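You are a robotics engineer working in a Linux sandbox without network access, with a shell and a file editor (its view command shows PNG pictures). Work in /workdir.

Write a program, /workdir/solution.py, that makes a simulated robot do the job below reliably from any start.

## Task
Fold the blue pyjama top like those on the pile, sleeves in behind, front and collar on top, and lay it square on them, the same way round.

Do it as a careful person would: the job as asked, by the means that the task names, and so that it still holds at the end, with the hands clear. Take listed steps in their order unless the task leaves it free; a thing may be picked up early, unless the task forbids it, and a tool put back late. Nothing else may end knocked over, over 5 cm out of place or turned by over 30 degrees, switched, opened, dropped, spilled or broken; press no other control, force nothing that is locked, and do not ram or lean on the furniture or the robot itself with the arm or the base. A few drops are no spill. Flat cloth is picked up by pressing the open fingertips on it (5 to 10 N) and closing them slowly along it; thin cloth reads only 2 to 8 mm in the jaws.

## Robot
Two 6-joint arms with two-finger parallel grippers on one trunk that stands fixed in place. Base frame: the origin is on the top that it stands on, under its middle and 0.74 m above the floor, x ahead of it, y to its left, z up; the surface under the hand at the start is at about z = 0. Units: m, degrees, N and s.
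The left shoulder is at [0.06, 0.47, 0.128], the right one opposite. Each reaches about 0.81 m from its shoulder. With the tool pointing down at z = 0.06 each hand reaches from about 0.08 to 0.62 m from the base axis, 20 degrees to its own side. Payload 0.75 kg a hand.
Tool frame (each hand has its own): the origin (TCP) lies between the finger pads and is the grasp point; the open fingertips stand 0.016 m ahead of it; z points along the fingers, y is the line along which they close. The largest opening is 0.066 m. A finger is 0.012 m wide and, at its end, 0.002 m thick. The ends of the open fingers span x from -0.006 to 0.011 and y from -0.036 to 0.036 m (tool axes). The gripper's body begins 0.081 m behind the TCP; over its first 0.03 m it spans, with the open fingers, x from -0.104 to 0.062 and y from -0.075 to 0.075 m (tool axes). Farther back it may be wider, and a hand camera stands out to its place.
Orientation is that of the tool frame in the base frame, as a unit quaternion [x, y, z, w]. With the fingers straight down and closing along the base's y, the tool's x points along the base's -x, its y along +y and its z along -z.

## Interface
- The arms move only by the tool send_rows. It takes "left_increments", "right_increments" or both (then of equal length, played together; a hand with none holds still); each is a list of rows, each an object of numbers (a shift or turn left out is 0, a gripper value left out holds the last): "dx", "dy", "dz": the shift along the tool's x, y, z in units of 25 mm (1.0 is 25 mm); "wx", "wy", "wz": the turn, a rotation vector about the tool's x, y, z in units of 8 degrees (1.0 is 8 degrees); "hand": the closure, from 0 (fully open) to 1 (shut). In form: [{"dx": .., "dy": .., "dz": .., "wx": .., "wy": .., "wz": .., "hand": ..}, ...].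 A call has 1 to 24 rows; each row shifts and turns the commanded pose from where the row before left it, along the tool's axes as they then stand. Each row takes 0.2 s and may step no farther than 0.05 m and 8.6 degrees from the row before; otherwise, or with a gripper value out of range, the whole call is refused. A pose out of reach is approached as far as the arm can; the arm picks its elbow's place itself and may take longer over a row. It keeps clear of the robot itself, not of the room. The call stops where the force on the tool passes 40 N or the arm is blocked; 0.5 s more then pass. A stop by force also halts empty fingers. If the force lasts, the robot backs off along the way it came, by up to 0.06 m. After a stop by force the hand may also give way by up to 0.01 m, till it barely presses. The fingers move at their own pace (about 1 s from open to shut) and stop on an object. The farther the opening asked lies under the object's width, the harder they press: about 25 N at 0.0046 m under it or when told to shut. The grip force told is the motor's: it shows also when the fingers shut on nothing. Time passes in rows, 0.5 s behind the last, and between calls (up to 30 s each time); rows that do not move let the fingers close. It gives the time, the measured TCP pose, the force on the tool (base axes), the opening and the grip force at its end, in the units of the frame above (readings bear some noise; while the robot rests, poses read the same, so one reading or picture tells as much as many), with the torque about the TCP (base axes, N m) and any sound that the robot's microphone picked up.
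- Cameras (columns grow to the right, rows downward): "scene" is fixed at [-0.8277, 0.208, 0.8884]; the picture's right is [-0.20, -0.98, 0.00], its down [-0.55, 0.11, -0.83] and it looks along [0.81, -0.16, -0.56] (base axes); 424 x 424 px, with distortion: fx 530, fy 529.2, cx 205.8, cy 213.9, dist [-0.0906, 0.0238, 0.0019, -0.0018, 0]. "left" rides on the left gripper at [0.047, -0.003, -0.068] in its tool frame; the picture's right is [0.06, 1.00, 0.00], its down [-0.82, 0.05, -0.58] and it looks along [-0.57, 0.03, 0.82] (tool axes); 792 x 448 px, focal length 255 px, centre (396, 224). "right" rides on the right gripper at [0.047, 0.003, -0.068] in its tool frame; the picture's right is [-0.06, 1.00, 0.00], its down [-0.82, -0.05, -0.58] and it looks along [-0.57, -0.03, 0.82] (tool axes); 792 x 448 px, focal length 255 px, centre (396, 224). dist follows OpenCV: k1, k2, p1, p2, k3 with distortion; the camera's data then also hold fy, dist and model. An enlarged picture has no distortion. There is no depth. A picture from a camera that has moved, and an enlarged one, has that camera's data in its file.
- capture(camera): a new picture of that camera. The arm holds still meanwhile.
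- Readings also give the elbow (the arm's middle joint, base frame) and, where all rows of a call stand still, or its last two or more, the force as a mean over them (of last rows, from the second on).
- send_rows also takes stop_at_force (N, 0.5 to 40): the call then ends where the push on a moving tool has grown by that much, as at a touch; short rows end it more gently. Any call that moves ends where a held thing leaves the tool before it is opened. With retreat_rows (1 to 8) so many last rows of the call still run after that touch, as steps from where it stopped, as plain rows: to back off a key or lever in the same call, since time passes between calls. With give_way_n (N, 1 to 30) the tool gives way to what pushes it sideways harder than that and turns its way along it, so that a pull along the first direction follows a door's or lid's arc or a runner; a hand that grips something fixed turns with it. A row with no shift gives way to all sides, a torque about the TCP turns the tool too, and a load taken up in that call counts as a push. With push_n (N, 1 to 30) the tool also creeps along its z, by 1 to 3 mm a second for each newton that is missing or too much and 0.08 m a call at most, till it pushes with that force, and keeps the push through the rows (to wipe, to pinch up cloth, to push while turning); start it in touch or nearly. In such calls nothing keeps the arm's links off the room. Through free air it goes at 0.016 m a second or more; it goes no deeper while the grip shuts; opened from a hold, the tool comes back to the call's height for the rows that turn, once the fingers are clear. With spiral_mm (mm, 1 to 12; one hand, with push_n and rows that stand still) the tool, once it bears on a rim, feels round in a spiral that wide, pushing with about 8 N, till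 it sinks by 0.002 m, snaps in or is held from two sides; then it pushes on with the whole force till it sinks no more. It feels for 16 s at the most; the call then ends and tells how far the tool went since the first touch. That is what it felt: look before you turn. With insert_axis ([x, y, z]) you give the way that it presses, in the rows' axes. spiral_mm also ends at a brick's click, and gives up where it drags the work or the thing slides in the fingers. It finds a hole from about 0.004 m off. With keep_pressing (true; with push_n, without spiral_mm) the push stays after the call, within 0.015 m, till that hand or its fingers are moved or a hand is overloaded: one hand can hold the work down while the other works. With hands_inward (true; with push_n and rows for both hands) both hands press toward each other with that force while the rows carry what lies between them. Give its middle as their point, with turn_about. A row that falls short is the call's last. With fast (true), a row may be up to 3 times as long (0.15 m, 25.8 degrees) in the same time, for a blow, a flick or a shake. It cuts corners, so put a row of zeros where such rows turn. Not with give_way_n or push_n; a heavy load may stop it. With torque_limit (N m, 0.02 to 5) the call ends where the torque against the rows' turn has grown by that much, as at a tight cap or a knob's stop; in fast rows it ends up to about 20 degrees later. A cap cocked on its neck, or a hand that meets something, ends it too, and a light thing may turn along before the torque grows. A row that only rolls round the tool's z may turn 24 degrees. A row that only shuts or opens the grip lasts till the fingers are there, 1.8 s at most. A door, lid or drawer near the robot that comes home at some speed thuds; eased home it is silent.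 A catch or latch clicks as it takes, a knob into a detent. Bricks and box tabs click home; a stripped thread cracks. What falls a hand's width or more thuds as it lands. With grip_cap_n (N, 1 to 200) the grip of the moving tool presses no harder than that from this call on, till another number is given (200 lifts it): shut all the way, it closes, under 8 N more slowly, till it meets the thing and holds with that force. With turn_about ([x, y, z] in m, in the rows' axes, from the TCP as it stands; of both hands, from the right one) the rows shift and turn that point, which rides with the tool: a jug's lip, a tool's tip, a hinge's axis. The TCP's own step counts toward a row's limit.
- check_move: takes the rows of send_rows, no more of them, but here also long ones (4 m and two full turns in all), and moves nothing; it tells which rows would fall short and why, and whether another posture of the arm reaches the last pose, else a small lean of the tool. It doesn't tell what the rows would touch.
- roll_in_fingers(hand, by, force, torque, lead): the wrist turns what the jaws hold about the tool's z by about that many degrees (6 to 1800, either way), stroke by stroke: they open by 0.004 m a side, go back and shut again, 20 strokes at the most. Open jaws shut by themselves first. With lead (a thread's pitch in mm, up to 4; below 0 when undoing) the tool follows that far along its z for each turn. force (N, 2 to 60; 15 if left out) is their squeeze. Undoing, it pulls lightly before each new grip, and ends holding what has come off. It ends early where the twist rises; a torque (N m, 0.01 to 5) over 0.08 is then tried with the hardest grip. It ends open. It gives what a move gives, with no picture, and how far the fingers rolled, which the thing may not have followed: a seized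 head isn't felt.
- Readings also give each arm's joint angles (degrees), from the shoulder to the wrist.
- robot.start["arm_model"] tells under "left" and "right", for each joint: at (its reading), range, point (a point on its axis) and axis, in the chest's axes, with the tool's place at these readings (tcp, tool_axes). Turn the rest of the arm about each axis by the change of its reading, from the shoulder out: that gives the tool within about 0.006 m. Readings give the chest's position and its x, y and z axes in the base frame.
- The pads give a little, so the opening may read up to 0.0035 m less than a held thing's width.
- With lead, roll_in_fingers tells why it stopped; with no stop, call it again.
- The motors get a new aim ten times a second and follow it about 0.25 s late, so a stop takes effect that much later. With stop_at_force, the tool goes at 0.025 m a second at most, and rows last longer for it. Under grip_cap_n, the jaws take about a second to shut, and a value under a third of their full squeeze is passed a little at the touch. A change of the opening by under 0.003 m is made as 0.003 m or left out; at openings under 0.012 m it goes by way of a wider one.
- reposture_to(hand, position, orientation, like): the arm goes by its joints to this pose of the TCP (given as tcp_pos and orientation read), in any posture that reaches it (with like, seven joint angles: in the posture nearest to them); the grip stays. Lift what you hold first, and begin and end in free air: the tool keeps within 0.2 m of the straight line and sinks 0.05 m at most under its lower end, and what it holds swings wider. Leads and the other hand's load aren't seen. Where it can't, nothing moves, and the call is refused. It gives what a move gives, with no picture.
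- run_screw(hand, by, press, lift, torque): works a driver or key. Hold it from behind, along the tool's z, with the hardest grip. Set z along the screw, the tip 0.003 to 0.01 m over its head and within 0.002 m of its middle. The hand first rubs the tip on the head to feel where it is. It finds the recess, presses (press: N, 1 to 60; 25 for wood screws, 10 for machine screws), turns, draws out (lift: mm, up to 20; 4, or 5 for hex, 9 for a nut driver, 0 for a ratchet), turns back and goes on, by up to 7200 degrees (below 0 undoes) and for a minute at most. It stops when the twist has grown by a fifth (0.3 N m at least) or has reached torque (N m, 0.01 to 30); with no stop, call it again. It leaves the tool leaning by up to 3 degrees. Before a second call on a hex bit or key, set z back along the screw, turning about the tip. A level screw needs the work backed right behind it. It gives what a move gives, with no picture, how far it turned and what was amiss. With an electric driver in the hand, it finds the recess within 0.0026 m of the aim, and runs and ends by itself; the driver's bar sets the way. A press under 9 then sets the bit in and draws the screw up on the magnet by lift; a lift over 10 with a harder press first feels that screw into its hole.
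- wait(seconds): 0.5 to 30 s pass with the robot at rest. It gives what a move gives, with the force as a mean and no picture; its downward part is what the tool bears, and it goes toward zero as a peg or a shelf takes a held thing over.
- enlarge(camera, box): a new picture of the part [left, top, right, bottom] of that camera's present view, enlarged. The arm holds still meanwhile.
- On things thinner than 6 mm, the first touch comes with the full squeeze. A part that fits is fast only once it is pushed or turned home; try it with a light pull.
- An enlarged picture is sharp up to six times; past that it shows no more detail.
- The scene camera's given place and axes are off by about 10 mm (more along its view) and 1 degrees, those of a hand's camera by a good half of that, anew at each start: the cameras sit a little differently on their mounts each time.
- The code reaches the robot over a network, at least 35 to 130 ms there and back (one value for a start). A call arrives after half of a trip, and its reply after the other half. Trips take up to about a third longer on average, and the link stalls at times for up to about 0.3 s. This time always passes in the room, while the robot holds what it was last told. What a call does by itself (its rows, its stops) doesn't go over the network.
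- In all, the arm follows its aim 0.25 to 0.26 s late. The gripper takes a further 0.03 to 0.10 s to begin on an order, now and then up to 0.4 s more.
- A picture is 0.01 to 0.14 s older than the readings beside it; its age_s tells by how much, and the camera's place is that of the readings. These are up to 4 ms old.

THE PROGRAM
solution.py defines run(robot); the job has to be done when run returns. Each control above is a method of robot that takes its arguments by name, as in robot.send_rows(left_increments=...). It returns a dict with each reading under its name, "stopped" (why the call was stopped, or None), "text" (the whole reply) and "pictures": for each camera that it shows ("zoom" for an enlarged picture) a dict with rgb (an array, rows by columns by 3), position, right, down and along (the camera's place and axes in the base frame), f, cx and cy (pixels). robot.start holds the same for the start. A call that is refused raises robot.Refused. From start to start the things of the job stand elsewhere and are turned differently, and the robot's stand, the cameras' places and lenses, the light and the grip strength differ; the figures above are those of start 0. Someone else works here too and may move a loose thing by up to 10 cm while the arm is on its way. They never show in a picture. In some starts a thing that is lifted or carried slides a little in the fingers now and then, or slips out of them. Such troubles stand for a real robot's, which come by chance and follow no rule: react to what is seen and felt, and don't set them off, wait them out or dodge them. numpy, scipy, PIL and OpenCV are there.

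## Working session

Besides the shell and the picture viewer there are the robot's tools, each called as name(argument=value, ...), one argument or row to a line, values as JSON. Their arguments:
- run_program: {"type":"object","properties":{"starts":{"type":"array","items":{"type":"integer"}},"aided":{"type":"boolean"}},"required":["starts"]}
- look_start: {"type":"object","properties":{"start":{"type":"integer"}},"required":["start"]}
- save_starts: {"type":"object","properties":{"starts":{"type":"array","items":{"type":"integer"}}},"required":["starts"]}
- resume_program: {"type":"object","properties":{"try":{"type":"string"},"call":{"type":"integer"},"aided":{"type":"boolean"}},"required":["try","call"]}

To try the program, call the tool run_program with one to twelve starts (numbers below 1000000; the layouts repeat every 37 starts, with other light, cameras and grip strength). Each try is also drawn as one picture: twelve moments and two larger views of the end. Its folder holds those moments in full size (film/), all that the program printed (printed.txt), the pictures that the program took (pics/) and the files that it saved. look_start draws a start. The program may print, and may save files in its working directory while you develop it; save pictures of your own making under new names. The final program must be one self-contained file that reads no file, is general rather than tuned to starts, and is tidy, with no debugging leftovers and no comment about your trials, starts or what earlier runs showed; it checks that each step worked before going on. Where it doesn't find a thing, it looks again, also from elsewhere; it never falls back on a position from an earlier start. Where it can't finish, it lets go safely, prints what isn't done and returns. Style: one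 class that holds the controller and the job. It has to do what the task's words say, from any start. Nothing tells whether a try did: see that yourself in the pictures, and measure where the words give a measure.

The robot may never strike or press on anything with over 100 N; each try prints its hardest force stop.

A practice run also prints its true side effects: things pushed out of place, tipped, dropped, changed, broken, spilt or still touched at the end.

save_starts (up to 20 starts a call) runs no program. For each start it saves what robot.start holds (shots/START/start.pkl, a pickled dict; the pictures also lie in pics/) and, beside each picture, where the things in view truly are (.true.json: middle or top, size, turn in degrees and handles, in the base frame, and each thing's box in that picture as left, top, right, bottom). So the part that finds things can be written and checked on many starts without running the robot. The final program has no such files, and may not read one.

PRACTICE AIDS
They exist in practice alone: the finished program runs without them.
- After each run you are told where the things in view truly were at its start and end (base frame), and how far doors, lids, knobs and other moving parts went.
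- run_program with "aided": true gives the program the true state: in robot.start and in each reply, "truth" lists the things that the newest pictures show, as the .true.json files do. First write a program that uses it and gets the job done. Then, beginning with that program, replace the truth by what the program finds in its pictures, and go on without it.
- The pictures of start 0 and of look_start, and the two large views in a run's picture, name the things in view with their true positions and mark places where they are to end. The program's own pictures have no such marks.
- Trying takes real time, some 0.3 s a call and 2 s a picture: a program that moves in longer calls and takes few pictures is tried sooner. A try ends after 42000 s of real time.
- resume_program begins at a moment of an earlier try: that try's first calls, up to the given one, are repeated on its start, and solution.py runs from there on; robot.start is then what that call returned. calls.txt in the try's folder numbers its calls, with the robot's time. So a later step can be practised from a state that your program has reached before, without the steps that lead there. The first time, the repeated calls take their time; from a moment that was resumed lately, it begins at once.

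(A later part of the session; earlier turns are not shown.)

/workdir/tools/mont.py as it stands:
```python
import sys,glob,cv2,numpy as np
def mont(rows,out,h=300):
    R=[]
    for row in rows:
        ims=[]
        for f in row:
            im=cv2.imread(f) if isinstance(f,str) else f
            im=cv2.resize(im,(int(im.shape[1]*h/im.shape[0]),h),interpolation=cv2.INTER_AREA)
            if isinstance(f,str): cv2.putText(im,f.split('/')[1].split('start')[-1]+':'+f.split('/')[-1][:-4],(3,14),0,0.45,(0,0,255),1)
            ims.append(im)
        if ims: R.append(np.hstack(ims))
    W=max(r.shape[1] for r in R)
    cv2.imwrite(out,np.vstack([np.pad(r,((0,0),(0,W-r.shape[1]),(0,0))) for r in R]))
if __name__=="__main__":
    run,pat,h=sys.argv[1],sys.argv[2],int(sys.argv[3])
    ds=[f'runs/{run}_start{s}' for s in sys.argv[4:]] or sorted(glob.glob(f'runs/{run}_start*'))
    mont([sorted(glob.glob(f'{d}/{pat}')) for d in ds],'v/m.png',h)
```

```bash
cd /workdir && cat src/c3_fold.py src/z_run.py src/e24.py src/e23.py; cat src/dev.py
```

```text
    # --------------------------------------------------- folding onto the pile

    def spot_pile(self):
        """See exactly where the pile stands, by its print."""
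        for hand in sorted(SIDES, key=lambda hand: -SIGN[hand] * self.side):
            self.settle_at(self.viewpoint(hand, 0.12))
            sight = self.sight_pile(hand)[1]
            if sight:
                seen = [on_plane(sight, pixel, STARS[star, 2])[:2] for pixel, star in zip(sight["pixels"], sight["stars"])]
                yaw, shift = fit_rigid(STARS[sight["stars"], :2], np.array(seen))
                self.pile = np.r_[shift, yaw]
                return
        self.locate_pile(hand)

    def fold_onto_pile(self, top):
        """Pinch the top along one side fold, hang it over the pile and lay it down in pleats. Tells if it held."""
        toward, sign = top["axes"][:, 0], np.sign(top["axes"][1, 1] * self.side)
        inner, outer = SIDES[self.side > 0], SIDES[self.side < 0]
        ends = {inner: min(top["star"] + SIDE_PINCH[0], top["length"] - 0.02), outer: FOLD_MARGIN}
        span, off_middle = ends[inner] - ends[outer], (ends[inner] + ends[outer] - top["length"]) / 2
        start, facing = heading(toward), {inner: 180, outer: 0}
        lying, goal = top["origin"] + top["length"] / 2 * toward, start + wrap(self.pile[2] + 90 - start)
        yaw, lean = (a.ravel() for a in np.meshgrid(np.arange(-30, 31, 5.0), np.arange(-45, 46, 2.5)))
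        last = grips = self.pair({hand: (*touching(top["origin"] + top["axes"] @ [ends[hand], sign * SIDE_PINCH[1]],
                                                   tool(start + facing[hand] + yaw, lean)),
                                         0.3 * (lean - SIDE_LEAN) ** 2 + 4 * yaw ** 2) for hand in SIDES})
        leans = {hand: np.degrees(np.arcsin(grips[hand][1][:2, 2] @ direction(start + facing[hand]))) for hand in SIDES}
        stages = [[(lying + moved * (self.pile[:2] - lying), start + turned * (goal - start), across, 0, z, 0, 0)
                   for moved, turned, across, z in RISE]]
        stages += [[(self.pile[:2] - DRIFT, goal, across, on, PILE_TOP + z, tilt, skew)
                    for across, on, z, tilt, skew in stage] for stage in [HANG] + PLEATS]
        for stage in stages:
            for index, (middle, angle, across, on, z, tilt, skew) in enumerate(stage):
                ahead, out = direction(angle), sign * direction(angle + 90)
                centre = at(middle + (on + off_middle) * ahead + across * out, z)
                half = at(np.sqrt(span ** 2 - tilt ** 2 - skew ** 2) * ahead - skew * out, -tilt) / 2
                last = stage[index] = self.carrying({inner: (centre + half, angle + 180, leans[inner], 1.0),
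                                                     outer: (centre - half, angle, leans[outer], 4.0)}, last)
        nudges = {hand: 0.004 * way * toward - 0.004 * sign * top["axes"][:, 1] for hand, way in ((inner, 0), (outer, 1))}
        if not (self.pinch(grips, LINE_OPENINGS, nudges, least=ALL_LAYERS) and self.lay(*stages)):
            self.let_go()
            return False
        self.hold_still(SIDES, [0.6, 0.6])
        swept = {hand: (self.aim(hand)[0] + at(SWEEP * out, 0.0), self.aim(hand)[1]) for hand in SIDES}
        self.move(*[{hand: self.nearest(hand, p - back * axes[:, 2], axes) for hand, (p, axes) in swept.items()}
                    for back in (0.0, 0.04)], step=0.02)
        self.move(self.lifted(SIDES, 0.08))
        return True

    def lay(self, rise, hang, *pleats):
        """Carry the pinched top through its poses, letting it hang still before it is lowered. Tells if it held."""
        if not (self.carry(rise, 0.04) and self.carry(hang, 0.02)):
            return False
        self.state = self.robot.wait(seconds=1.0)
        return all(self.carry(pleat, 0.022) for pleat in pleats)

    def outline(self):
        """The cells that the blue top covers on the pile, in the pile's axes."""
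        hand = SIDES[self.side < 0]
        self.settle_at({hand: self.overhead(hand, at(self.pile, 0.07), 0.42), OTHER[hand]: self.aside(OTHER[hand])})
        rgb, shown = self.from_above(self.look(hand), 0.062)
        cells = MAP[largest_blob(opened(solid(blue_mask(rgb) & shown), 3))]
        return (cells - self.pile[:2]) @ rot(2, self.pile[2])[:2, :2]

    def tuck(self, side, place, reach, edge, level):
        """Scoop up what peeks out at a place on one side of the folded top, and push it in just above the pile."""
        axes, rim, clear = rot(2, self.pile[2] + 90 * side)[:2, :2], HALF + 0.018, max(reach, HALF) + 0.025
        profile = [(clear, 0.13), (clear, 0.038), (rim, 0.038), (rim, level + 0.003)]
        profile += [(out, level) for out in np.linspace(rim, edge - TUCK_DEPTH, 5)[1:]]
        way = [at(self.pile[:2] + axes @ [out, place], z) for out, z in profile + [(clear, level + 0.003)]]
        hand = SIDES[self.side < 0]
        p, leans, cost = self.fingertip_offers(hand, way[1], heading(-axes[:, 0]), TUCK_LEAN, 20, 90)
        if not np.isfinite(cost[reaches(hand, p, leans)]).any():
            return
        lean = self.cheapest(hand, p, leans, cost)[1]
        self.travel({hand: self.nearest(hand, *touching(way[0][:2], lean, way[0][2]))}, 1.0)
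        self.feel_along(hand, way[1:], lean)
        self.move(self.lifted([hand], 0.08))

    def neaten(self):
        """Tuck in what peeks out of the folded top, unless that shoves it along. Tells whether it lies square."""
        strokes, first = [STROKES[:count] for count in (1, 2, 1, 3)], None
        while True:
            cells = self.outline()
            if not len(cells):
                return False
            places, reach, edges = np.transpose([side_profile(cells, side) for side in range(4)])
            first = edges if first is None else first
            peeks = reach - np.maximum(edges, HALF - 0.008)
            worth = np.array([len(left) > 0 for left in strokes]) & (peeks < 0.09) & (np.roll(edges - first, 2) < 0.01)
            excess = (peeks - PEEKS) * worth
            if excess.max() <= 0:
                return (peeks < np.maximum(PEEKS, 0.015)).all() and (np.abs(edges - HALF) < 0.025).all()
            side = excess.argmax()
            beside, level = strokes[side].pop(0)
            self.tuck(side, places[side] + beside, reach[side], min(edges[side], HALF + 0.005), level)

    # ----------------------------------------------------------------- the job

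    def fold(self):
        """Fold the top onto the pile. Tells whether it lies there neatly."""
        self.calibrate()
        self.side = 1 if self.pile[1] > 0 else -1
        self.survey(np.array([0.3, -0.08 * self.side]))
        self.edge = far_edge(self.mosaic)
        self.locate_pile(SIDES[self.side < 0])
        self.stage_pile()
        for _ in range(3):
            top = self.lay_out()
            self.spot_pile()
            if self.fold_onto_pile(top):
                self.cloth[:] = False
                return self.neaten()
        raise RuntimeError("the blue top keeps slipping from the fingers")

    def put_pile_back(self):
        """Slide the pile back to where it stood. Tells whether it is there."""
        return self.pile_home is None or self.slide_pile(self.pile_home)

    def withdraw(self):
        """Let go of whatever the hands still hold, and take them out of the way."""
        if min(self.gap(hand) for hand in SIDES) < 0.05:
            self.let_go()
        self.travel({hand: self.aside(hand) for hand in SIDES})
        return True

    def work(self):
        """Do the job, and tell what is left undone."""
        for step, lack in ((self.fold, "The blue top does not lie neatly on the pile"),
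                           (self.withdraw, "The hands are not clear"),
                           (self.put_pile_back, "The pile is not back in its place"),
                           (self.withdraw, "The hands are not clear")):
            try:
                if not step():
                    print(f"{lack}.")
            except (RuntimeError, self.robot.Refused) as trouble:
                print(f"{lack}: {trouble}.")


def run(robot):
    Folder(robot).work()
def varied(across, skew):
    P = [list(stage) for stage in PLEATS]
    for (i, j), w in (((1, 3), 0.4), ((1, 4), 1.0), ((2, 0), 1.0), ((2, 1), 0.4)):
        a, o, z, t, k = P[i][j]; P[i][j] = (a + w * across, o, z, t, k + w * skew)
    return dict(PLEATS=P)
VARS = [dict(), varied(0.01, 0.0), varied(0.0, -0.02), varied(0.0, -0.035)]
PLAN = {629 + l: VARS[v] for l, v in ((11, 0), (13, 1), (25, 0), (22, 1), (33, 0), (2, 1), (24, 2), (12, 3), (35, 2), (10, 3), (0, 2), (18, 3))}
def experiment(f):
    V = PLAN.get(f.number(), {}); globals().update(V); print(V); f.tag = "heap"
    try:
        print("NEAT", f.fold())
    except GiveUp:
        print(traceback.format_exc()); f.let_go()
    print("BACK", f.put_pile_back()); f.finish()
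FROM = "028"; SHOTS = (1,)
END = PLEATS[3]
def P(first, second, third=PLEATS[2]): return dict(PLEATS=[first, second, third, END], DRIFT=np.array([0.003, 0.0]))
V = dict(
    base=P(PLEATS[0], PLEATS[1]),
    on9=P([(0.017, 0.06, 0.5, 0, 0), (0.072, 0.085, 0.41, 0, 0)], [(0.01, 0.095, 0.32, 0.005, -0.005), (-0.05, 0.07, 0.27, 0.01, -0.01), (-0.142, 0.012, 0.207, 0.01, -0.016)]),
    tilt=P([(0.017, 0.06, 0.5, 0, 0), (0.072, 0.06, 0.41, -0.02, 0)], [(0.01, 0.05, 0.32, -0.035, -0.005), (-0.05, 0.035, 0.27, -0.02, -0.01), (-0.142, 0.012, 0.207, 0.01, -0.016)]),
    on9s=P([(0.017, 0.06, 0.5, 0, 0), (0.072, 0.085, 0.41, 0, 0)], [(0.01, 0.095, 0.32, 0.005, -0.005), (-0.03, 0.09, 0.275, 0.01, -0.01), (-0.08, 0.0, 0.245, 0.01, -0.012), (-0.142, 0.006, 0.207, 0.01, -0.016)]),
    tiltq=P([(0.017, 0.06, 0.5, 0, 0), (0.072, 0.06, 0.41, -0.02, 0)], [(0.015, 0.055, 0.325, -0.035, -0.005), (-0.015, 0.05, 0.297, -0.025, -0.007), (-0.045, 0.028, 0.27, 0.012, -0.01), (-0.142, 0.012, 0.207, 0.01, -0.016)]),
    onq=P([(0.017, 0.06, 0.5, 0, 0), (0.072, 0.085, 0.41, 0, 0)], [(0.02, 0.1, 0.33, 0, -0.005), (0.0, 0.095, 0.298, 0.005, -0.007), (-0.028, 0.02, 0.28, 0.01, -0.01), (-0.05, 0.015, 0.266, 0.01, -0.01), (-0.142, 0.01, 0.207, 0.01, -0.016)]),
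    quick0=P([(0.017, 0.06, 0.5, 0, 0), (0.072, 0.07, 0.41, -0.02, 0)], [(0.02, 0.07, 0.33, -0.035, -0.005), (0.0, 0.065, 0.3, -0.03, -0.007), (-0.025, 0.01, 0.282, 0.005, -0.01), (-0.05, 0.006, 0.266, 0.012, -0.01), (-0.142, 0.006, 0.207, 0.01, -0.016)]),
    onq2=P([(0.017, 0.06, 0.5, 0, 0), (0.072, 0.085, 0.41, 0, 0)], [(0.025, 0.095, 0.33, 0, -0.005), (0.01, 0.09, 0.298, 0.005, -0.007), (-0.015, 0.02, 0.278, 0.012, -0.01), (-0.035, 0.012, 0.255, 0.012, -0.01), (-0.142, 0.024, 0.207, 0.01, -0.02)],
           [(-0.108, 0.024, 0.195, 0.01, -0.016), (-0.03, 0.016, 0.168, 0.007, -0.007)]),
    onq3=P([(0.017, 0.06, 0.5, 0, 0), (0.072, 0.08, 0.41, 0, 0)], [(0.02, 0.08, 0.33, 0.005, -0.005), (0.0, 0.075, 0.3, 0.01, -0.007), (-0.028, 0.02, 0.28, 0.02, -0.01), (-0.05, 0.015, 0.262, 0.02, -0.01), (-0.142, 0.022, 0.207, 0.01, -0.025)],
           [(-0.108, 0.022, 0.195, 0.01, -0.02), (-0.03, 0.014, 0.168, 0.007, -0.008)]),
)
def experiment(f):
    globals().update(next_variant(V)); from_hang(f); f.outline()

GiveUp = RuntimeError

import time, pickle, traceback
np.set_printoptions(precision=3, suppress=True, linewidth=220)
_print = print
LOG = None
def print(*a, **k):
    global LOG
    if __name__ == "sol":
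        return _print(*a, **k)
    LOG = LOG or open("log.txt", "w")
    _print(*a, **k, file=LOG); LOG.flush()
KNOWN = ("t:", "left_", "right_", "chest", "left joints", "right joints")
class Spy:
    def __init__(s, robot):
        s.r = robot; s.start = robot.start; s.Refused = robot.Refused; s.n = 0; s.T = {}; s.t0 = time.time(); s.t = 0; s.note(robot.start)
    def note(s, out):
        for t in out.get("truth") or []: s.T[t["name"].replace("folded ", "").split()[0]] = t
    def __getattr__(s, name):
        def call(**kw):
            out = getattr(s.r, name)(**kw); s.n += 1
            s.t = out.get("t", s.t); s.note(out)
            extra = [l for l in out["text"].split("\n") if not l.startswith(KNOWN) and l != "taken" and not l.startswith("stops so far")]
            if extra and name not in ("check_move", "enlarge"): print(f"   #{s.n} {name} {[k for k in kw if 'incr' not in k]}:", " | ".join(extra)[:400])
            return out
        return call
class DevFolder(Folder):
    tag = "top"
    def __init__(s, robot):
        s.resumed = robot.start["t"] > 1
        if not s.resumed:
            return super().__init__(Spy(robot))
        import glob
        s.robot, s.state, s.push_table = Spy(robot), robot.start, None
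        fs = sorted(glob.glob(f"/workdir/runs/{globals().get('FROM', '*')}_start{s.number()}/k*.pkl"), key=lambda f: f.split("/k")[-1])
        f = [f for f in fs if robot.start["t"] - float(f.split("_")[-1][:-4]) > -0.1][-1]; print("resumed", f); s.later = fs[fs.index(f) + 1:]
        k = pickle.load(open(f, "rb")); s.__dict__.update(k); s.robot.n = k["n"]; s.robot.T = {**k.get("T", {}), **s.robot.T}; s.state = robot.start if "left_tcp_pos" in robot.start else k["state"]
        s.brightest = {h: v.astype("f4") / 100 for h, v in s.brightest.items()}; s.mosaic = s.mosaic.astype("f4") / 180
    def blue(s): return s.robot.T.get("blue")
    def true_pile(s, name="pink"):
        t = s.robot.T.get(name); return np.r_[t["centre"][:2], t["yaw"]] if t else np.zeros(3)
    def show(s, tag):
        print(f"[{tag}] #{s.robot.n} t={s.robot.t} wall={time.time()-s.robot.t0:.0f}", *[f"| {h[0]} {s.pose(h)[0]} e{((s.pose(h)[0]-s.aim(h)[0])*1000).round()} F{s.state[h+'_force']} g{s.gap(h)*1000:.1f}" for h in SIDES])
    def tell(s):
        b = s.blue()
        if b: print("      truth", b["own_corners"], b["neck"], b["top_z"], b["corners"])
    def scene(s, tag, c=(0.3, 0, 0.1), rad=0.45):
        if not hasattr(s.robot, "cam") or not isinstance(s.robot.cam, dict):
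            s.robot.cam = (s.robot.start.get("pictures") or {}).get("scene") or s.robot.capture(camera="scene")["pictures"]["scene"]
        p = s.robot.cam
        v = np.array(c) - p["position"]; z = v @ p["along"]
        u, w = p["cx"] + p["f"] * (v @ p["right"]) / z, p["cy"] + p["f"] * (v @ p["down"]) / z; r = min(p["f"] * rad / z, 212)
        u, w = np.clip([u, w], r, 424 - r)
        im = s.robot.enlarge(camera="scene", box=[int(b) for b in (u - r, w - r, u + r, w + r)])["pictures"]["zoom"]["rgb"]
        s.save(tag, im); s.show(tag); s.tell()
    def number(s):
        import os
        return int(os.getcwd().split("start")[-1]) if "start" in os.getcwd() else s.fake_number
    def draw(s, tag, mosaic, marks=(), mask=None):
        im = np.ascontiguousarray(np.clip(mosaic * 220, 0, 255).astype(np.uint8))
        cv2.imwrite(f"m{s.robot.n:03d}_{tag}.png", np.clip(mosaic * 180, 0, 255).astype(np.uint8)[..., ::-1])
        if mask is not None: cv2.drawContours(im, cv2.findContours(mask.astype("u1"), 0, 1)[0], -1, (255, 140, 0), 1)
        b = s.blue(); pt = lambda p: tuple(int(round(c)) for c in to_cell(np.array(p)))
        for k, p in enumerate(b["own_corners"] + [b["neck"]] if b else []): cv2.circle(im, pt(p), 2, (255, 0, 0) if k < 2 else (255, 255, 0), -1)
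        for p in marks: cv2.circle(im, pt(p), 3, (0, 255, 0), 1)
        im[::50, ::50] = 0
        s.save(tag, im.transpose(1, 0, 2)[::-1, ::-1][30:390, 50:650])
    def survey(s, centre):
        super().survey(np.array(centre[:2], float)); s.draw(s.tag, s.mosaic, mask=s.cloth); s.show(s.tag); s.tell(); s.keep()
    def calibrate(s):
        super().calibrate(); s.show("cal"); print("misses", s.fit_errors().round(2), "pile", s.pile, "true", s.true_pile(), "home", s.pile_home, [len(a) for a in s.sights])
    def find_top(s):
        s.tag = "heap"; super().find_top()
    def spread(s, toward):
        super().spread(toward); s.tag = "L"
    def align(s, top):
        super().align(top); s.tag = "A"
    def see_top(s, toward):
        top = super().see_top(toward); print("TOP", {k: np.round(v, 3).tolist() for k, v in top.items()} if top else None); return top
    def spot_pile(s):
        super().spot_pile(); print("spot", s.pile, s.true_pile())
    def slide_pile(s, goal):
        r = super().slide_pile(goal); print("SLID", r, "goal", goal, "seen", s.pile, "true", s.true_pile()); return r
    def fold_onto_pile(s, top):
        r = super().fold_onto_pile(top); print("FOLD", r)
        if r: s.tag = "folded"; s.keep(); s.finish()
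        return r
    def outline(s):
        c = super().outline(); s.show("outline"); s.keep()
        im = s.rectified(s.last_view, 0.062, s.pile)
        m = np.zeros((170, 170), "u1"); ij = np.rint(c / 0.002 * [1, -1] + 85).astype(int).clip(0, 169); m[ij[:, 1], ij[:, 0]] = 1
        cv2.drawContours(im, [2 * k for k in cv2.findContours(closed(m, 1).astype("u1"), 0, 1)[0]], -1, (255, 255, 0), 1); s.save("out", im)
        if len(c): print("   sides", [tuple(int(round(1000 * v)) for v in side_profile(c, k)) for k in range(4)], "pile", s.true_pile(), "seen", s.pile)
        return c
    def look(s, hand, box=None):
        v = super().look(hand, box); s.robot.view = v; return v
    last_view = property(lambda s: s.robot.view)
    def tuck(s, *a):
        print("TUCK", np.array(a)); super().tuck(*a); s.show("tucked")
    def feel_along(s, hand, way, axes):
        move = s.move; L = []
        def logged(*a, **k):
            r = move(*a, **k); p, R = s.pose(hand); t = p + TIP * R[:, 2]; L.append((*s.inpile([t])[0], round(1000 * (p[2] - touching(p[:2], R)[0][2])))); return r
        s.move = logged; super().feel_along(hand, way, axes); del s.move; print("      tips", L, "lean", np.degrees(np.arccos(-axes[2, 2])).round())
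    def push(s, *plan):
        h = super().push(*plan); print("push", np.array(plan), h, "expect", s.pile); return h
    def locate_pile(s, hand):
        super().locate_pile(hand); print(f"   t={s.robot.t} seen", s.pile, "pink", s.true_pile(), "green", s.true_pile("green"))
    def play(s, paths, grip=None, **options):
        P = {h: [np.array(a) for a in zip(s.aim(h), *paths.get(h, []))] for h in SIDES}
        sep = separation(P["left"], P["right"]).min(); cl = min(clearance(h, *P[h]).min() for h in paths)
        if not (sep > 0.008 and cl > 0.002): print(f"   !! #{s.robot.n + 1} separation {sep:.3f} clearance {cl:.3f}")
        return super().play(paths, grip, **options)
    def keep(s):
        k = {a: b for a, b in s.__dict__.items() if a not in ("robot", "push_table", "resumed", "later") and not callable(b)}
        k.update(brightest={h: (s.brightest[h] * 100).clip(0, 255).astype("u1") for h in SIDES}, mosaic=(s.mosaic * 180).clip(0, 255).astype("u1"), n=s.robot.n, T=s.robot.T, state={a: b for a, b in s.state.items() if a != "pictures"})
        pickle.dump(k, open(f"k{s.robot.n:03d}_{s.robot.t:.1f}.pkl", "wb"))
    def save(s, tag, im):
        cv2.imwrite(f"s{s.robot.n:03d}_{tag}.jpg", np.ascontiguousarray(im[..., ::-1]))
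def run(robot):
    f = DevFolder(robot)
    try:
        experiment(f)
    except Exception:
        print(traceback.format_exc()); _print(traceback.format_exc()[-300:])
def _stretch(s, y):
    r = Folder.stretch(s, y); s.show(f"stretch {r}"); s.tell(); return r
def _pinch(s, *a, **k):
    r = Folder.pinch(s, *a, **k); s.show(f"pinch {r}"); return r
def _press(s, hands, closure, force):
    Folder.press(s, hands, closure, force); print(f"      press #{s.robot.n}", round((1 - closure[0]) * 66), {h: round(s.gap(h) * 1000, 1) for h in hands})
def _inpile(s, pts):
    p = s.true_pile(); return ((np.array(pts)[:, :2] - p[:2]) @ rot(2, p[2])[:2, :2] * 1000).round().astype(int).tolist()
def _both(s, tag):
    s.scene(tag, at(s.pile, {"z0": 0.3, "z1": 0.2}.get(tag, 0.13)), {"z0": 0.36, "z1": 0.26}.get(tag, 0.2)); b = s.blue()
    print("      in pile: hands", s.inpile([s.pose(h)[0] for h in SIDES]), "cuffs/shoulders/neck", s.inpile(b["own_corners"] + [b["neck"]]), "z", [round(1000 * c[2]) for c in b["own_corners"] + [b["neck"]]])
def _lay(s, rise, hang, *pleats):
    if not (s.carry(rise, 0.04) and s.carry(hang, 0.02)): return False
    s.state = s.robot.wait(seconds=1.0); s.both("z0")
    for k, part in enumerate(pleats):
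        if not s.carry(part, 0.022): s.show("lost"); return False
        s.both(f"z{k + 1}")
    return True
def _zoom(s, h, rad=0.15):
    v = s.look(h); px = project(v, at(s.pile[:2] + rad * 1.1 * direction(np.arange(0, 360, 30)), 0.06))[0]
    return s.look(h, s.box_around(px, 0))
def _finish(s, sides=True):
    h = SIDES[s.side < 0]
    s.settle_at({h: s.overhead(h, at(s.pile, 0.07), 0.42), OTHER[h]: s.aside(OTHER[h])}); v = s.zoom(h); ims = [s.rectified(v)]; views = [v]
    for h, k in ((h, -1), (OTHER[h], 1)) if sides else ():
        d = direction(s.pile[2] + 90) * k
        try: pose = s.nearest(h, at(s.pile[:2] + 0.25 * d, 0.085), tool(heading(-d), 10))
        except GiveUp: continue
        s.settle_at({h: s.nearest(h, pose[0] + 0.12 * UP, pose[1]), OTHER[h]: s.aside(OTHER[h])}); s.move({h: pose}); v = s.look(h)
        px = project(v, np.vstack([at(s.pile[:2] + 0.16 * direction(s.pile[2] + np.arange(45, 360, 90)), z) for z in (0.02, 0.1)]))[0]
        v = s.look(h, s.box_around(px, 0)); views.append(v); s.move(s.lifted([h], 0.12))
        g = np.stack(np.meshgrid(np.arange(-260, 260), -np.arange(-170, 170)), -1) * 0.00058; c = at(s.pile[:2], 0.055); fw = unit(c - v["origin"]); rt = unit(np.cross(fw, UP))
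        px = project(v, c + g[..., :1] * rt + g[..., 1:] * np.cross(rt, fw))[0].astype("f4")
        ims.append((cv2.remap(v["rgb"].astype("f4") / v["white"], px, None, cv2.INTER_LINEAR) * 220).clip(0, 255).astype("u1"))
    s.travel({h: s.aside(h) for h in SIDES}); s.save("end", np.hstack(ims)); pickle.dump((views, s.pile, s.true_pile(), s.blue()), open(f"v{s.robot.n:03d}.pkl", "wb"))
    b = s.blue()
    if b: print("RESULT corners", s.inpile(b["corners"]), "own", s.inpile(b["own_corners"] + [b["neck"]]), "centre", s.inpile([b["centre"]]), b["centre"][2], "top", b["top_z"], "open", b["lies_open"], "pile", s.true_pile(), s.true_pile("green"))
def _rectified(s, v, z=0.07, p=None):
    p = s.true_pile() if p is None else p; g = np.stack(np.meshgrid(np.arange(-170, 170), -np.arange(-170, 170)), -1) * 0.001
    px = project(v, at(g @ rot(2, p[2])[:2, :2].T + s.pile[:2], z))[0].astype("f4")
    im = np.ascontiguousarray((cv2.remap(cv2.GaussianBlur(v["rgb"].astype("f4"), (0, 0), 0.7) / v["white"], px, None, cv2.INTER_LINEAR) * 220).clip(0, 255).astype("u1"))
    cv2.rectangle(im, (68, 68), (272, 272), (255, 0, 0), 1); return im
def _carrying(s, holds, before):
    try: r = Folder.carrying(s, holds, before)
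    except GiveUp: print("!! carry", holds); raise
    def ang(h):
        z = rot(2, -holds[h][1]) @ r[h][1][:, 2]; return f"lean {np.degrees(np.arcsin(z[0])):3.0f}/{holds[h][2]:3.0f} cant {angle_of(-z[2], z[1]):3.0f}"
    print("      carry", *[f"{h[0]} {holds[h][0]} {ang(h)} q {inverse(h, *r[h]).round()}" for h in SIDES])
    return r
for _n in "stretch pinch press inpile both lay zoom finish rectified carrying".split(): setattr(DevFolder, _n, globals()["_" + _n])

def next_variant(variants):
    """The resume experiments take their variants in turn from a queue file."""
    import os
    f = "/workdir/queue.txt"; q = open(f).read().split(); open(f, "w").write(" ".join(q[1:]))
    print("VARIANT", q[0]); open("variant.txt", "w").write(q[0]); return variants[q[0]]
def from_hang(f):
    """Replays the fold dry up to the hang, then goes on for real."""
    top = measure_top(f.cloth, f.mosaic, np.array([-f.side, 0.0])); f.pile = pickle.load(open(f.later[0], "rb"))["pile"]
    def dry(paths, grip=None, **o):
        for h, path in paths.items():
            for pose in path: f.row(h, inverse(h, *pose), None)
        return True
    f.play = dry; f.pinch = lambda *a, **k: True
    def lay(rise, hang, *pleats):
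        f.move(*rise, step=0.04); f.move(*hang, step=0.02)
        del f.play, f.pinch; f.show("hang")
        for k, part in enumerate(pleats):
            f.move(*part, step=0.022)
            if k in globals().get("SHOTS", ()): f.both(f"z{k + 1}")
        return True
    f.lay = lay; f.fold_onto_pile(top)
```

```bash
cd /workdir && cat tools/tv.py tools/edges.py; python tools/tv.py 043 0 m 640 654 662 642 651 631 653 664 629 641 639 647; python tools/edges.py 043 0
```

```text
"""tv.py RUN k out starts: the top views of the k-th end picture, large"""
import sys,glob,cv2; sys.path.insert(0,'/workdir/tools')
from pk import sheet
run,k,out=sys.argv[1],int(sys.argv[2]),sys.argv[3]; ims=[]
for s in sys.argv[4:]:
    fs=sorted(glob.glob(f'/workdir/runs/{run}_start{s}/s*_end.jpg'))
    if not fs: continue
    im=cv2.imread(fs[min(k,len(fs)-1)])[20:320,20:320].copy(); cv2.putText(im,s,(3,16),0,0.6,(0,0,255),2); ims.append(im)
sheet(ims,out,310)
"""edges.py RUN k [starts]: outline of the packet in the pile's frame from the k-th end view (mm)"""
import sys,glob,pickle,re; sys.path.insert(0,'/workdir/tools')
from sol import *
BS=(0,3,6,10,12,16,18,19,23,24,34,35)
def measure(f):
    views,pile,tp,b=pickle.load(open(f,'rb')); v=views[0]
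    g=np.stack(np.meshgrid(np.arange(-170,170),np.arange(-170,170)),-1)*0.001
    yaw=tp[2] if np.any(tp) else pile[2]
    px=project(v,at(g@rot(2,yaw)[:2,:2].T+pile[:2],0.064))[0].astype('f4')
    rgb=cv2.remap(v['rgb'].astype('f4')/v['white'],px,None,cv2.INTER_LINEAR)
    m=largest_blob(opened(ndimage.binary_fill_holes(closed(opened(blue_mask(rgb),1),14)),3)); c=g[m]
    # shift so that the outline's diagonal extremes agree with the truth
    d=np.zeros(2)
    if b:
        tc=(np.array(b['corners'])[:,:2]-tp[:2])@rot(2,tp[2])[:2,:2]; rim=cv2.convexHull(c.astype('f4'))[:,0]
        for _ in range(5): d=d+np.median([t-(rim+d)[np.linalg.norm(rim+d-t,axis=1).argmin()] for t in tc],0)
    c=c+d
    ex=lambda ax,w:np.array(extent(c,ax,w))*1000
    r=dict(far=[ex(0,y)[0] for y in (-.07,0,.06)],near=[ex(0,y)[1] for y in (-.07,0,.06)],fold=[ex(1,x)[0] for x in (-.05,0,.07)],collar=[ex(1,x)[1] for x in (-.07,0,.07)],box=np.r_[c.min(0),c.max(0)]*1000,d=d*1000)
    return r,b
if __name__=="__main__":
    run,k=sys.argv[1],int(sys.argv[2])
    for s in sys.argv[3:] or [d.split('start')[-1] for d in sorted(glob.glob(f'/workdir/runs/{run}_start*'))]:
        fs=sorted(glob.glob(f'/workdir/runs/{run}_start{s}/v*.pkl'))
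        if not fs: print(s,'none'); continue
        r,b=measure(fs[min(k,len(fs)-1)])
        print(s,'B' if int(s)%37 in BS else 'A',*[f"{a} {' '.join(f'{x:4.0f}' for x in v)} |" for a,v in r.items()],b and b['top_z'])
629 B far  -95 -107 -113 | near   91   92  100 | fold  -98  -98 -105 | collar   90   84   86 | box -116 -105  100   98 | d   -3   -3 | 0.107
631 A far  -72  -89  -77 | near  101   98   98 | fold -115 -109 -104 | collar   83   90   91 | box  -98 -117  103   93 | d   -2    0 | 0.113
639 B far  -81  -92 -102 | near   98   98  101 | fold -100  -98  -94 | collar  110   93   97 | box -102 -102  102  111 | d   -1    1 | 0.102
640 A far -100 -110 -107 | near  103  104  101 | fold -108 -107 -107 | collar   85   88   92 | box -112 -114  106   95 | d   -0    1 | 0.108
641 B far  -85  -98 -100 | near   92   89   97 | fold  -86  -86  -88 | collar  108   92   97 | box -105  -88   97  110 | d   -6   -2 | 0.099
642 A far -106 -109  -99 | near  103  107  107 | fold -108  -99 -101 | collar   92   84   87 | box -110 -112  108   98 | d    3   -1 | 0.093
647 B far  -84  -95 -113 | near   98   93  101 | fold -105  -97  -95 | collar  100   97   91 | box -114 -111  101  104 | d   -1   -0 | 0.1
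651 A far  -90 -104 -112 | near  103  102   97 | fold -110 -100  -98 | collar   81   87   97 | box -113 -113  103  100 | d    0   -3 | 0.092
653 B far  -83  -97 -101 | near  101   94   95 | fold -109 -101  -99 | collar   90   85   89 | box -103 -112  103  100 | d   -2   -2 | 0.095
654 A far  -87 -103  -89 | near  104  104  105 | fold -110 -101 -102 | collar   89   87   92 | box -104 -111  105   97 | d    1   -4 | 0.103
662 A far  -95 -108 -113 | near   97  102  101 | fold -118 -104 -101 | collar   94   90   94 | box -113 -119  103  100 | d   -3   -5 | 0.092
664 B far  -87  -87  -95 | near   99  101  103 | fold  -98  -96  -94 | collar   90   87   94 | box  -95  -99  104   98 | d   -0    1 | 0.1
```

View /workdir/v/m.png

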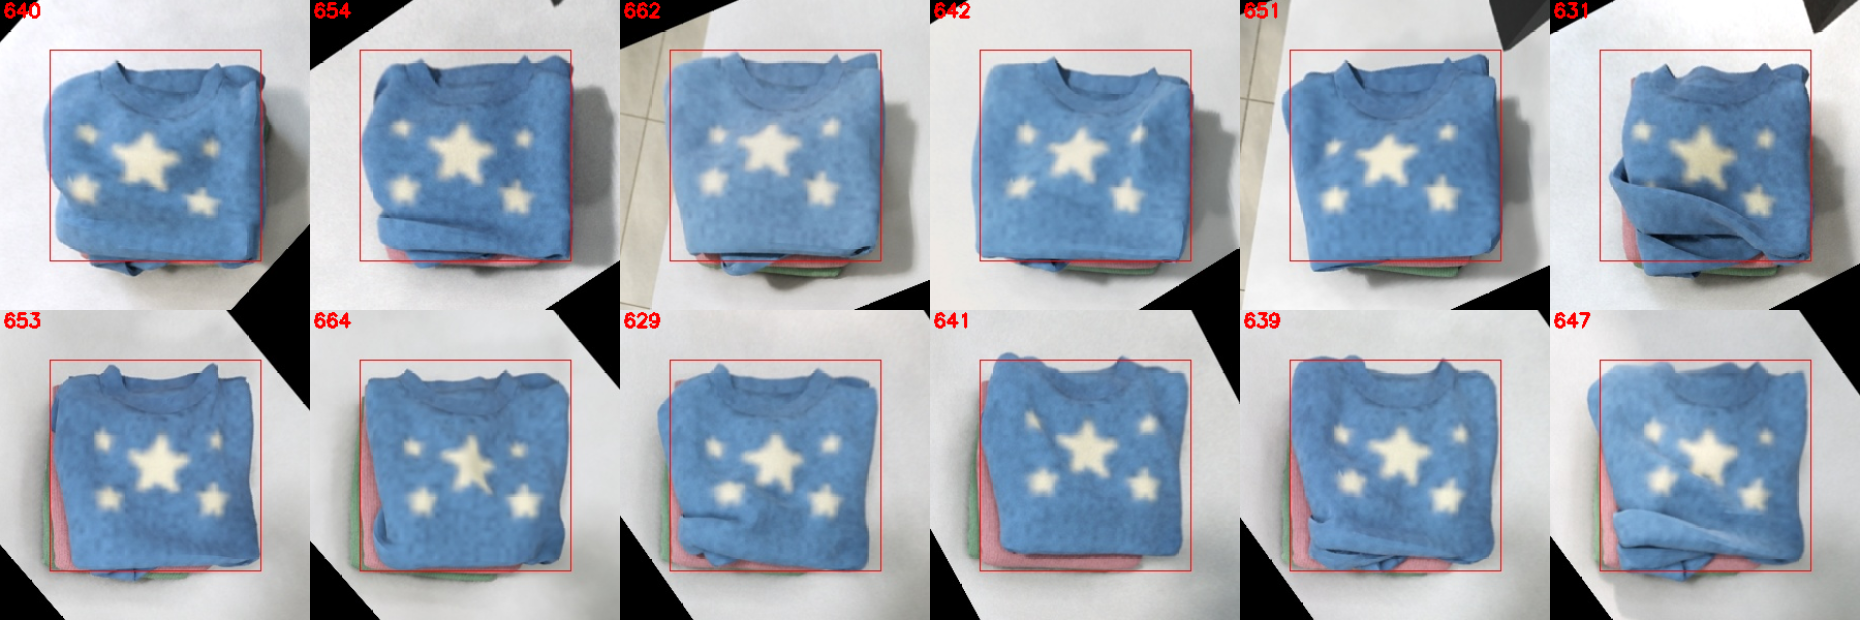

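```bash
cd /workdir && cat tools/pk.py; ls runs/043_start631/*.jpg; python tools/pk.py 043 'A,z0,z1,z2,z3,z4' 260 m 631 654 640 642 651 662
```

```text
"""pk.py RUN tags height out starts... : tag or tag#k (k-th) or tag* (all)."""
import sys,glob; sys.path.insert(0,'/workdir/tools')
from mont import mont
import cv2
def pick(run,s,tags,crop=(90,510,30,330)):
    out=[]
    for t in tags:
        every=t.endswith('*'); t,_,k=t.rstrip('*').partition('#')
        fs=sorted(glob.glob(f'/workdir/runs/{run}_start{s}/s*_{t}.jpg'))
        for f in (fs if every else fs[int(k or 0):][:1]):
            im=cv2.imread(f)
            if im.shape[1]==600: im=im[crop[2]:crop[3], crop[0]:crop[1]].copy()
            k=im.shape[0]/360
            cv2.putText(im,f"{s} {f.split('/')[-1][1:-4]}",(3,int(18*k)),0,0.6*k,(0,0,255),1+int(k>1.5))
            out.append((f,im))
    return [im for f,im in sorted(out,key=lambda a:a[0])]
def sheet(ims,out,h,W=1900):
    rows=[[]]; w=0
    for im in ims:
        if im is None: rows.append([]); w=0; continue
        iw=im.shape[1]*h/im.shape[0]
        if w+iw>W: rows.append([]); w=0
        rows[-1].append(im); w+=iw
    mont(rows,f'/workdir/v/{out}.png',h)
if __name__=="__main__":
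    run,tags,h,out=sys.argv[1],sys.argv[2].split(','),int(sys.argv[3]),sys.argv[4]
    sheet(sum([pick(run,s,tags)+([None] if len(tags)>2 else []) for s in sys.argv[5:]],[]),out,h)
runs/043_start631/s071_heap.jpg
runs/043_start631/s182_heap.jpg
runs/043_start631/s204_L.jpg
runs/043_start631/s219_A.jpg
runs/043_start631/s232_z0.jpg
runs/043_start631/s234_z1.jpg
runs/043_start631/s236_z2.jpg
runs/043_start631/s238_z3.jpg
runs/043_start631/s240_z4.jpg
runs/043_start631/s260_end.jpg
runs/043_start631/s263_out.jpg
runs/043_start631/s276_out.jpg
runs/043_start631/s289_out.jpg
runs/043_start631/s302_out.jpg
runs/043_start631/s334_end.jpg
```

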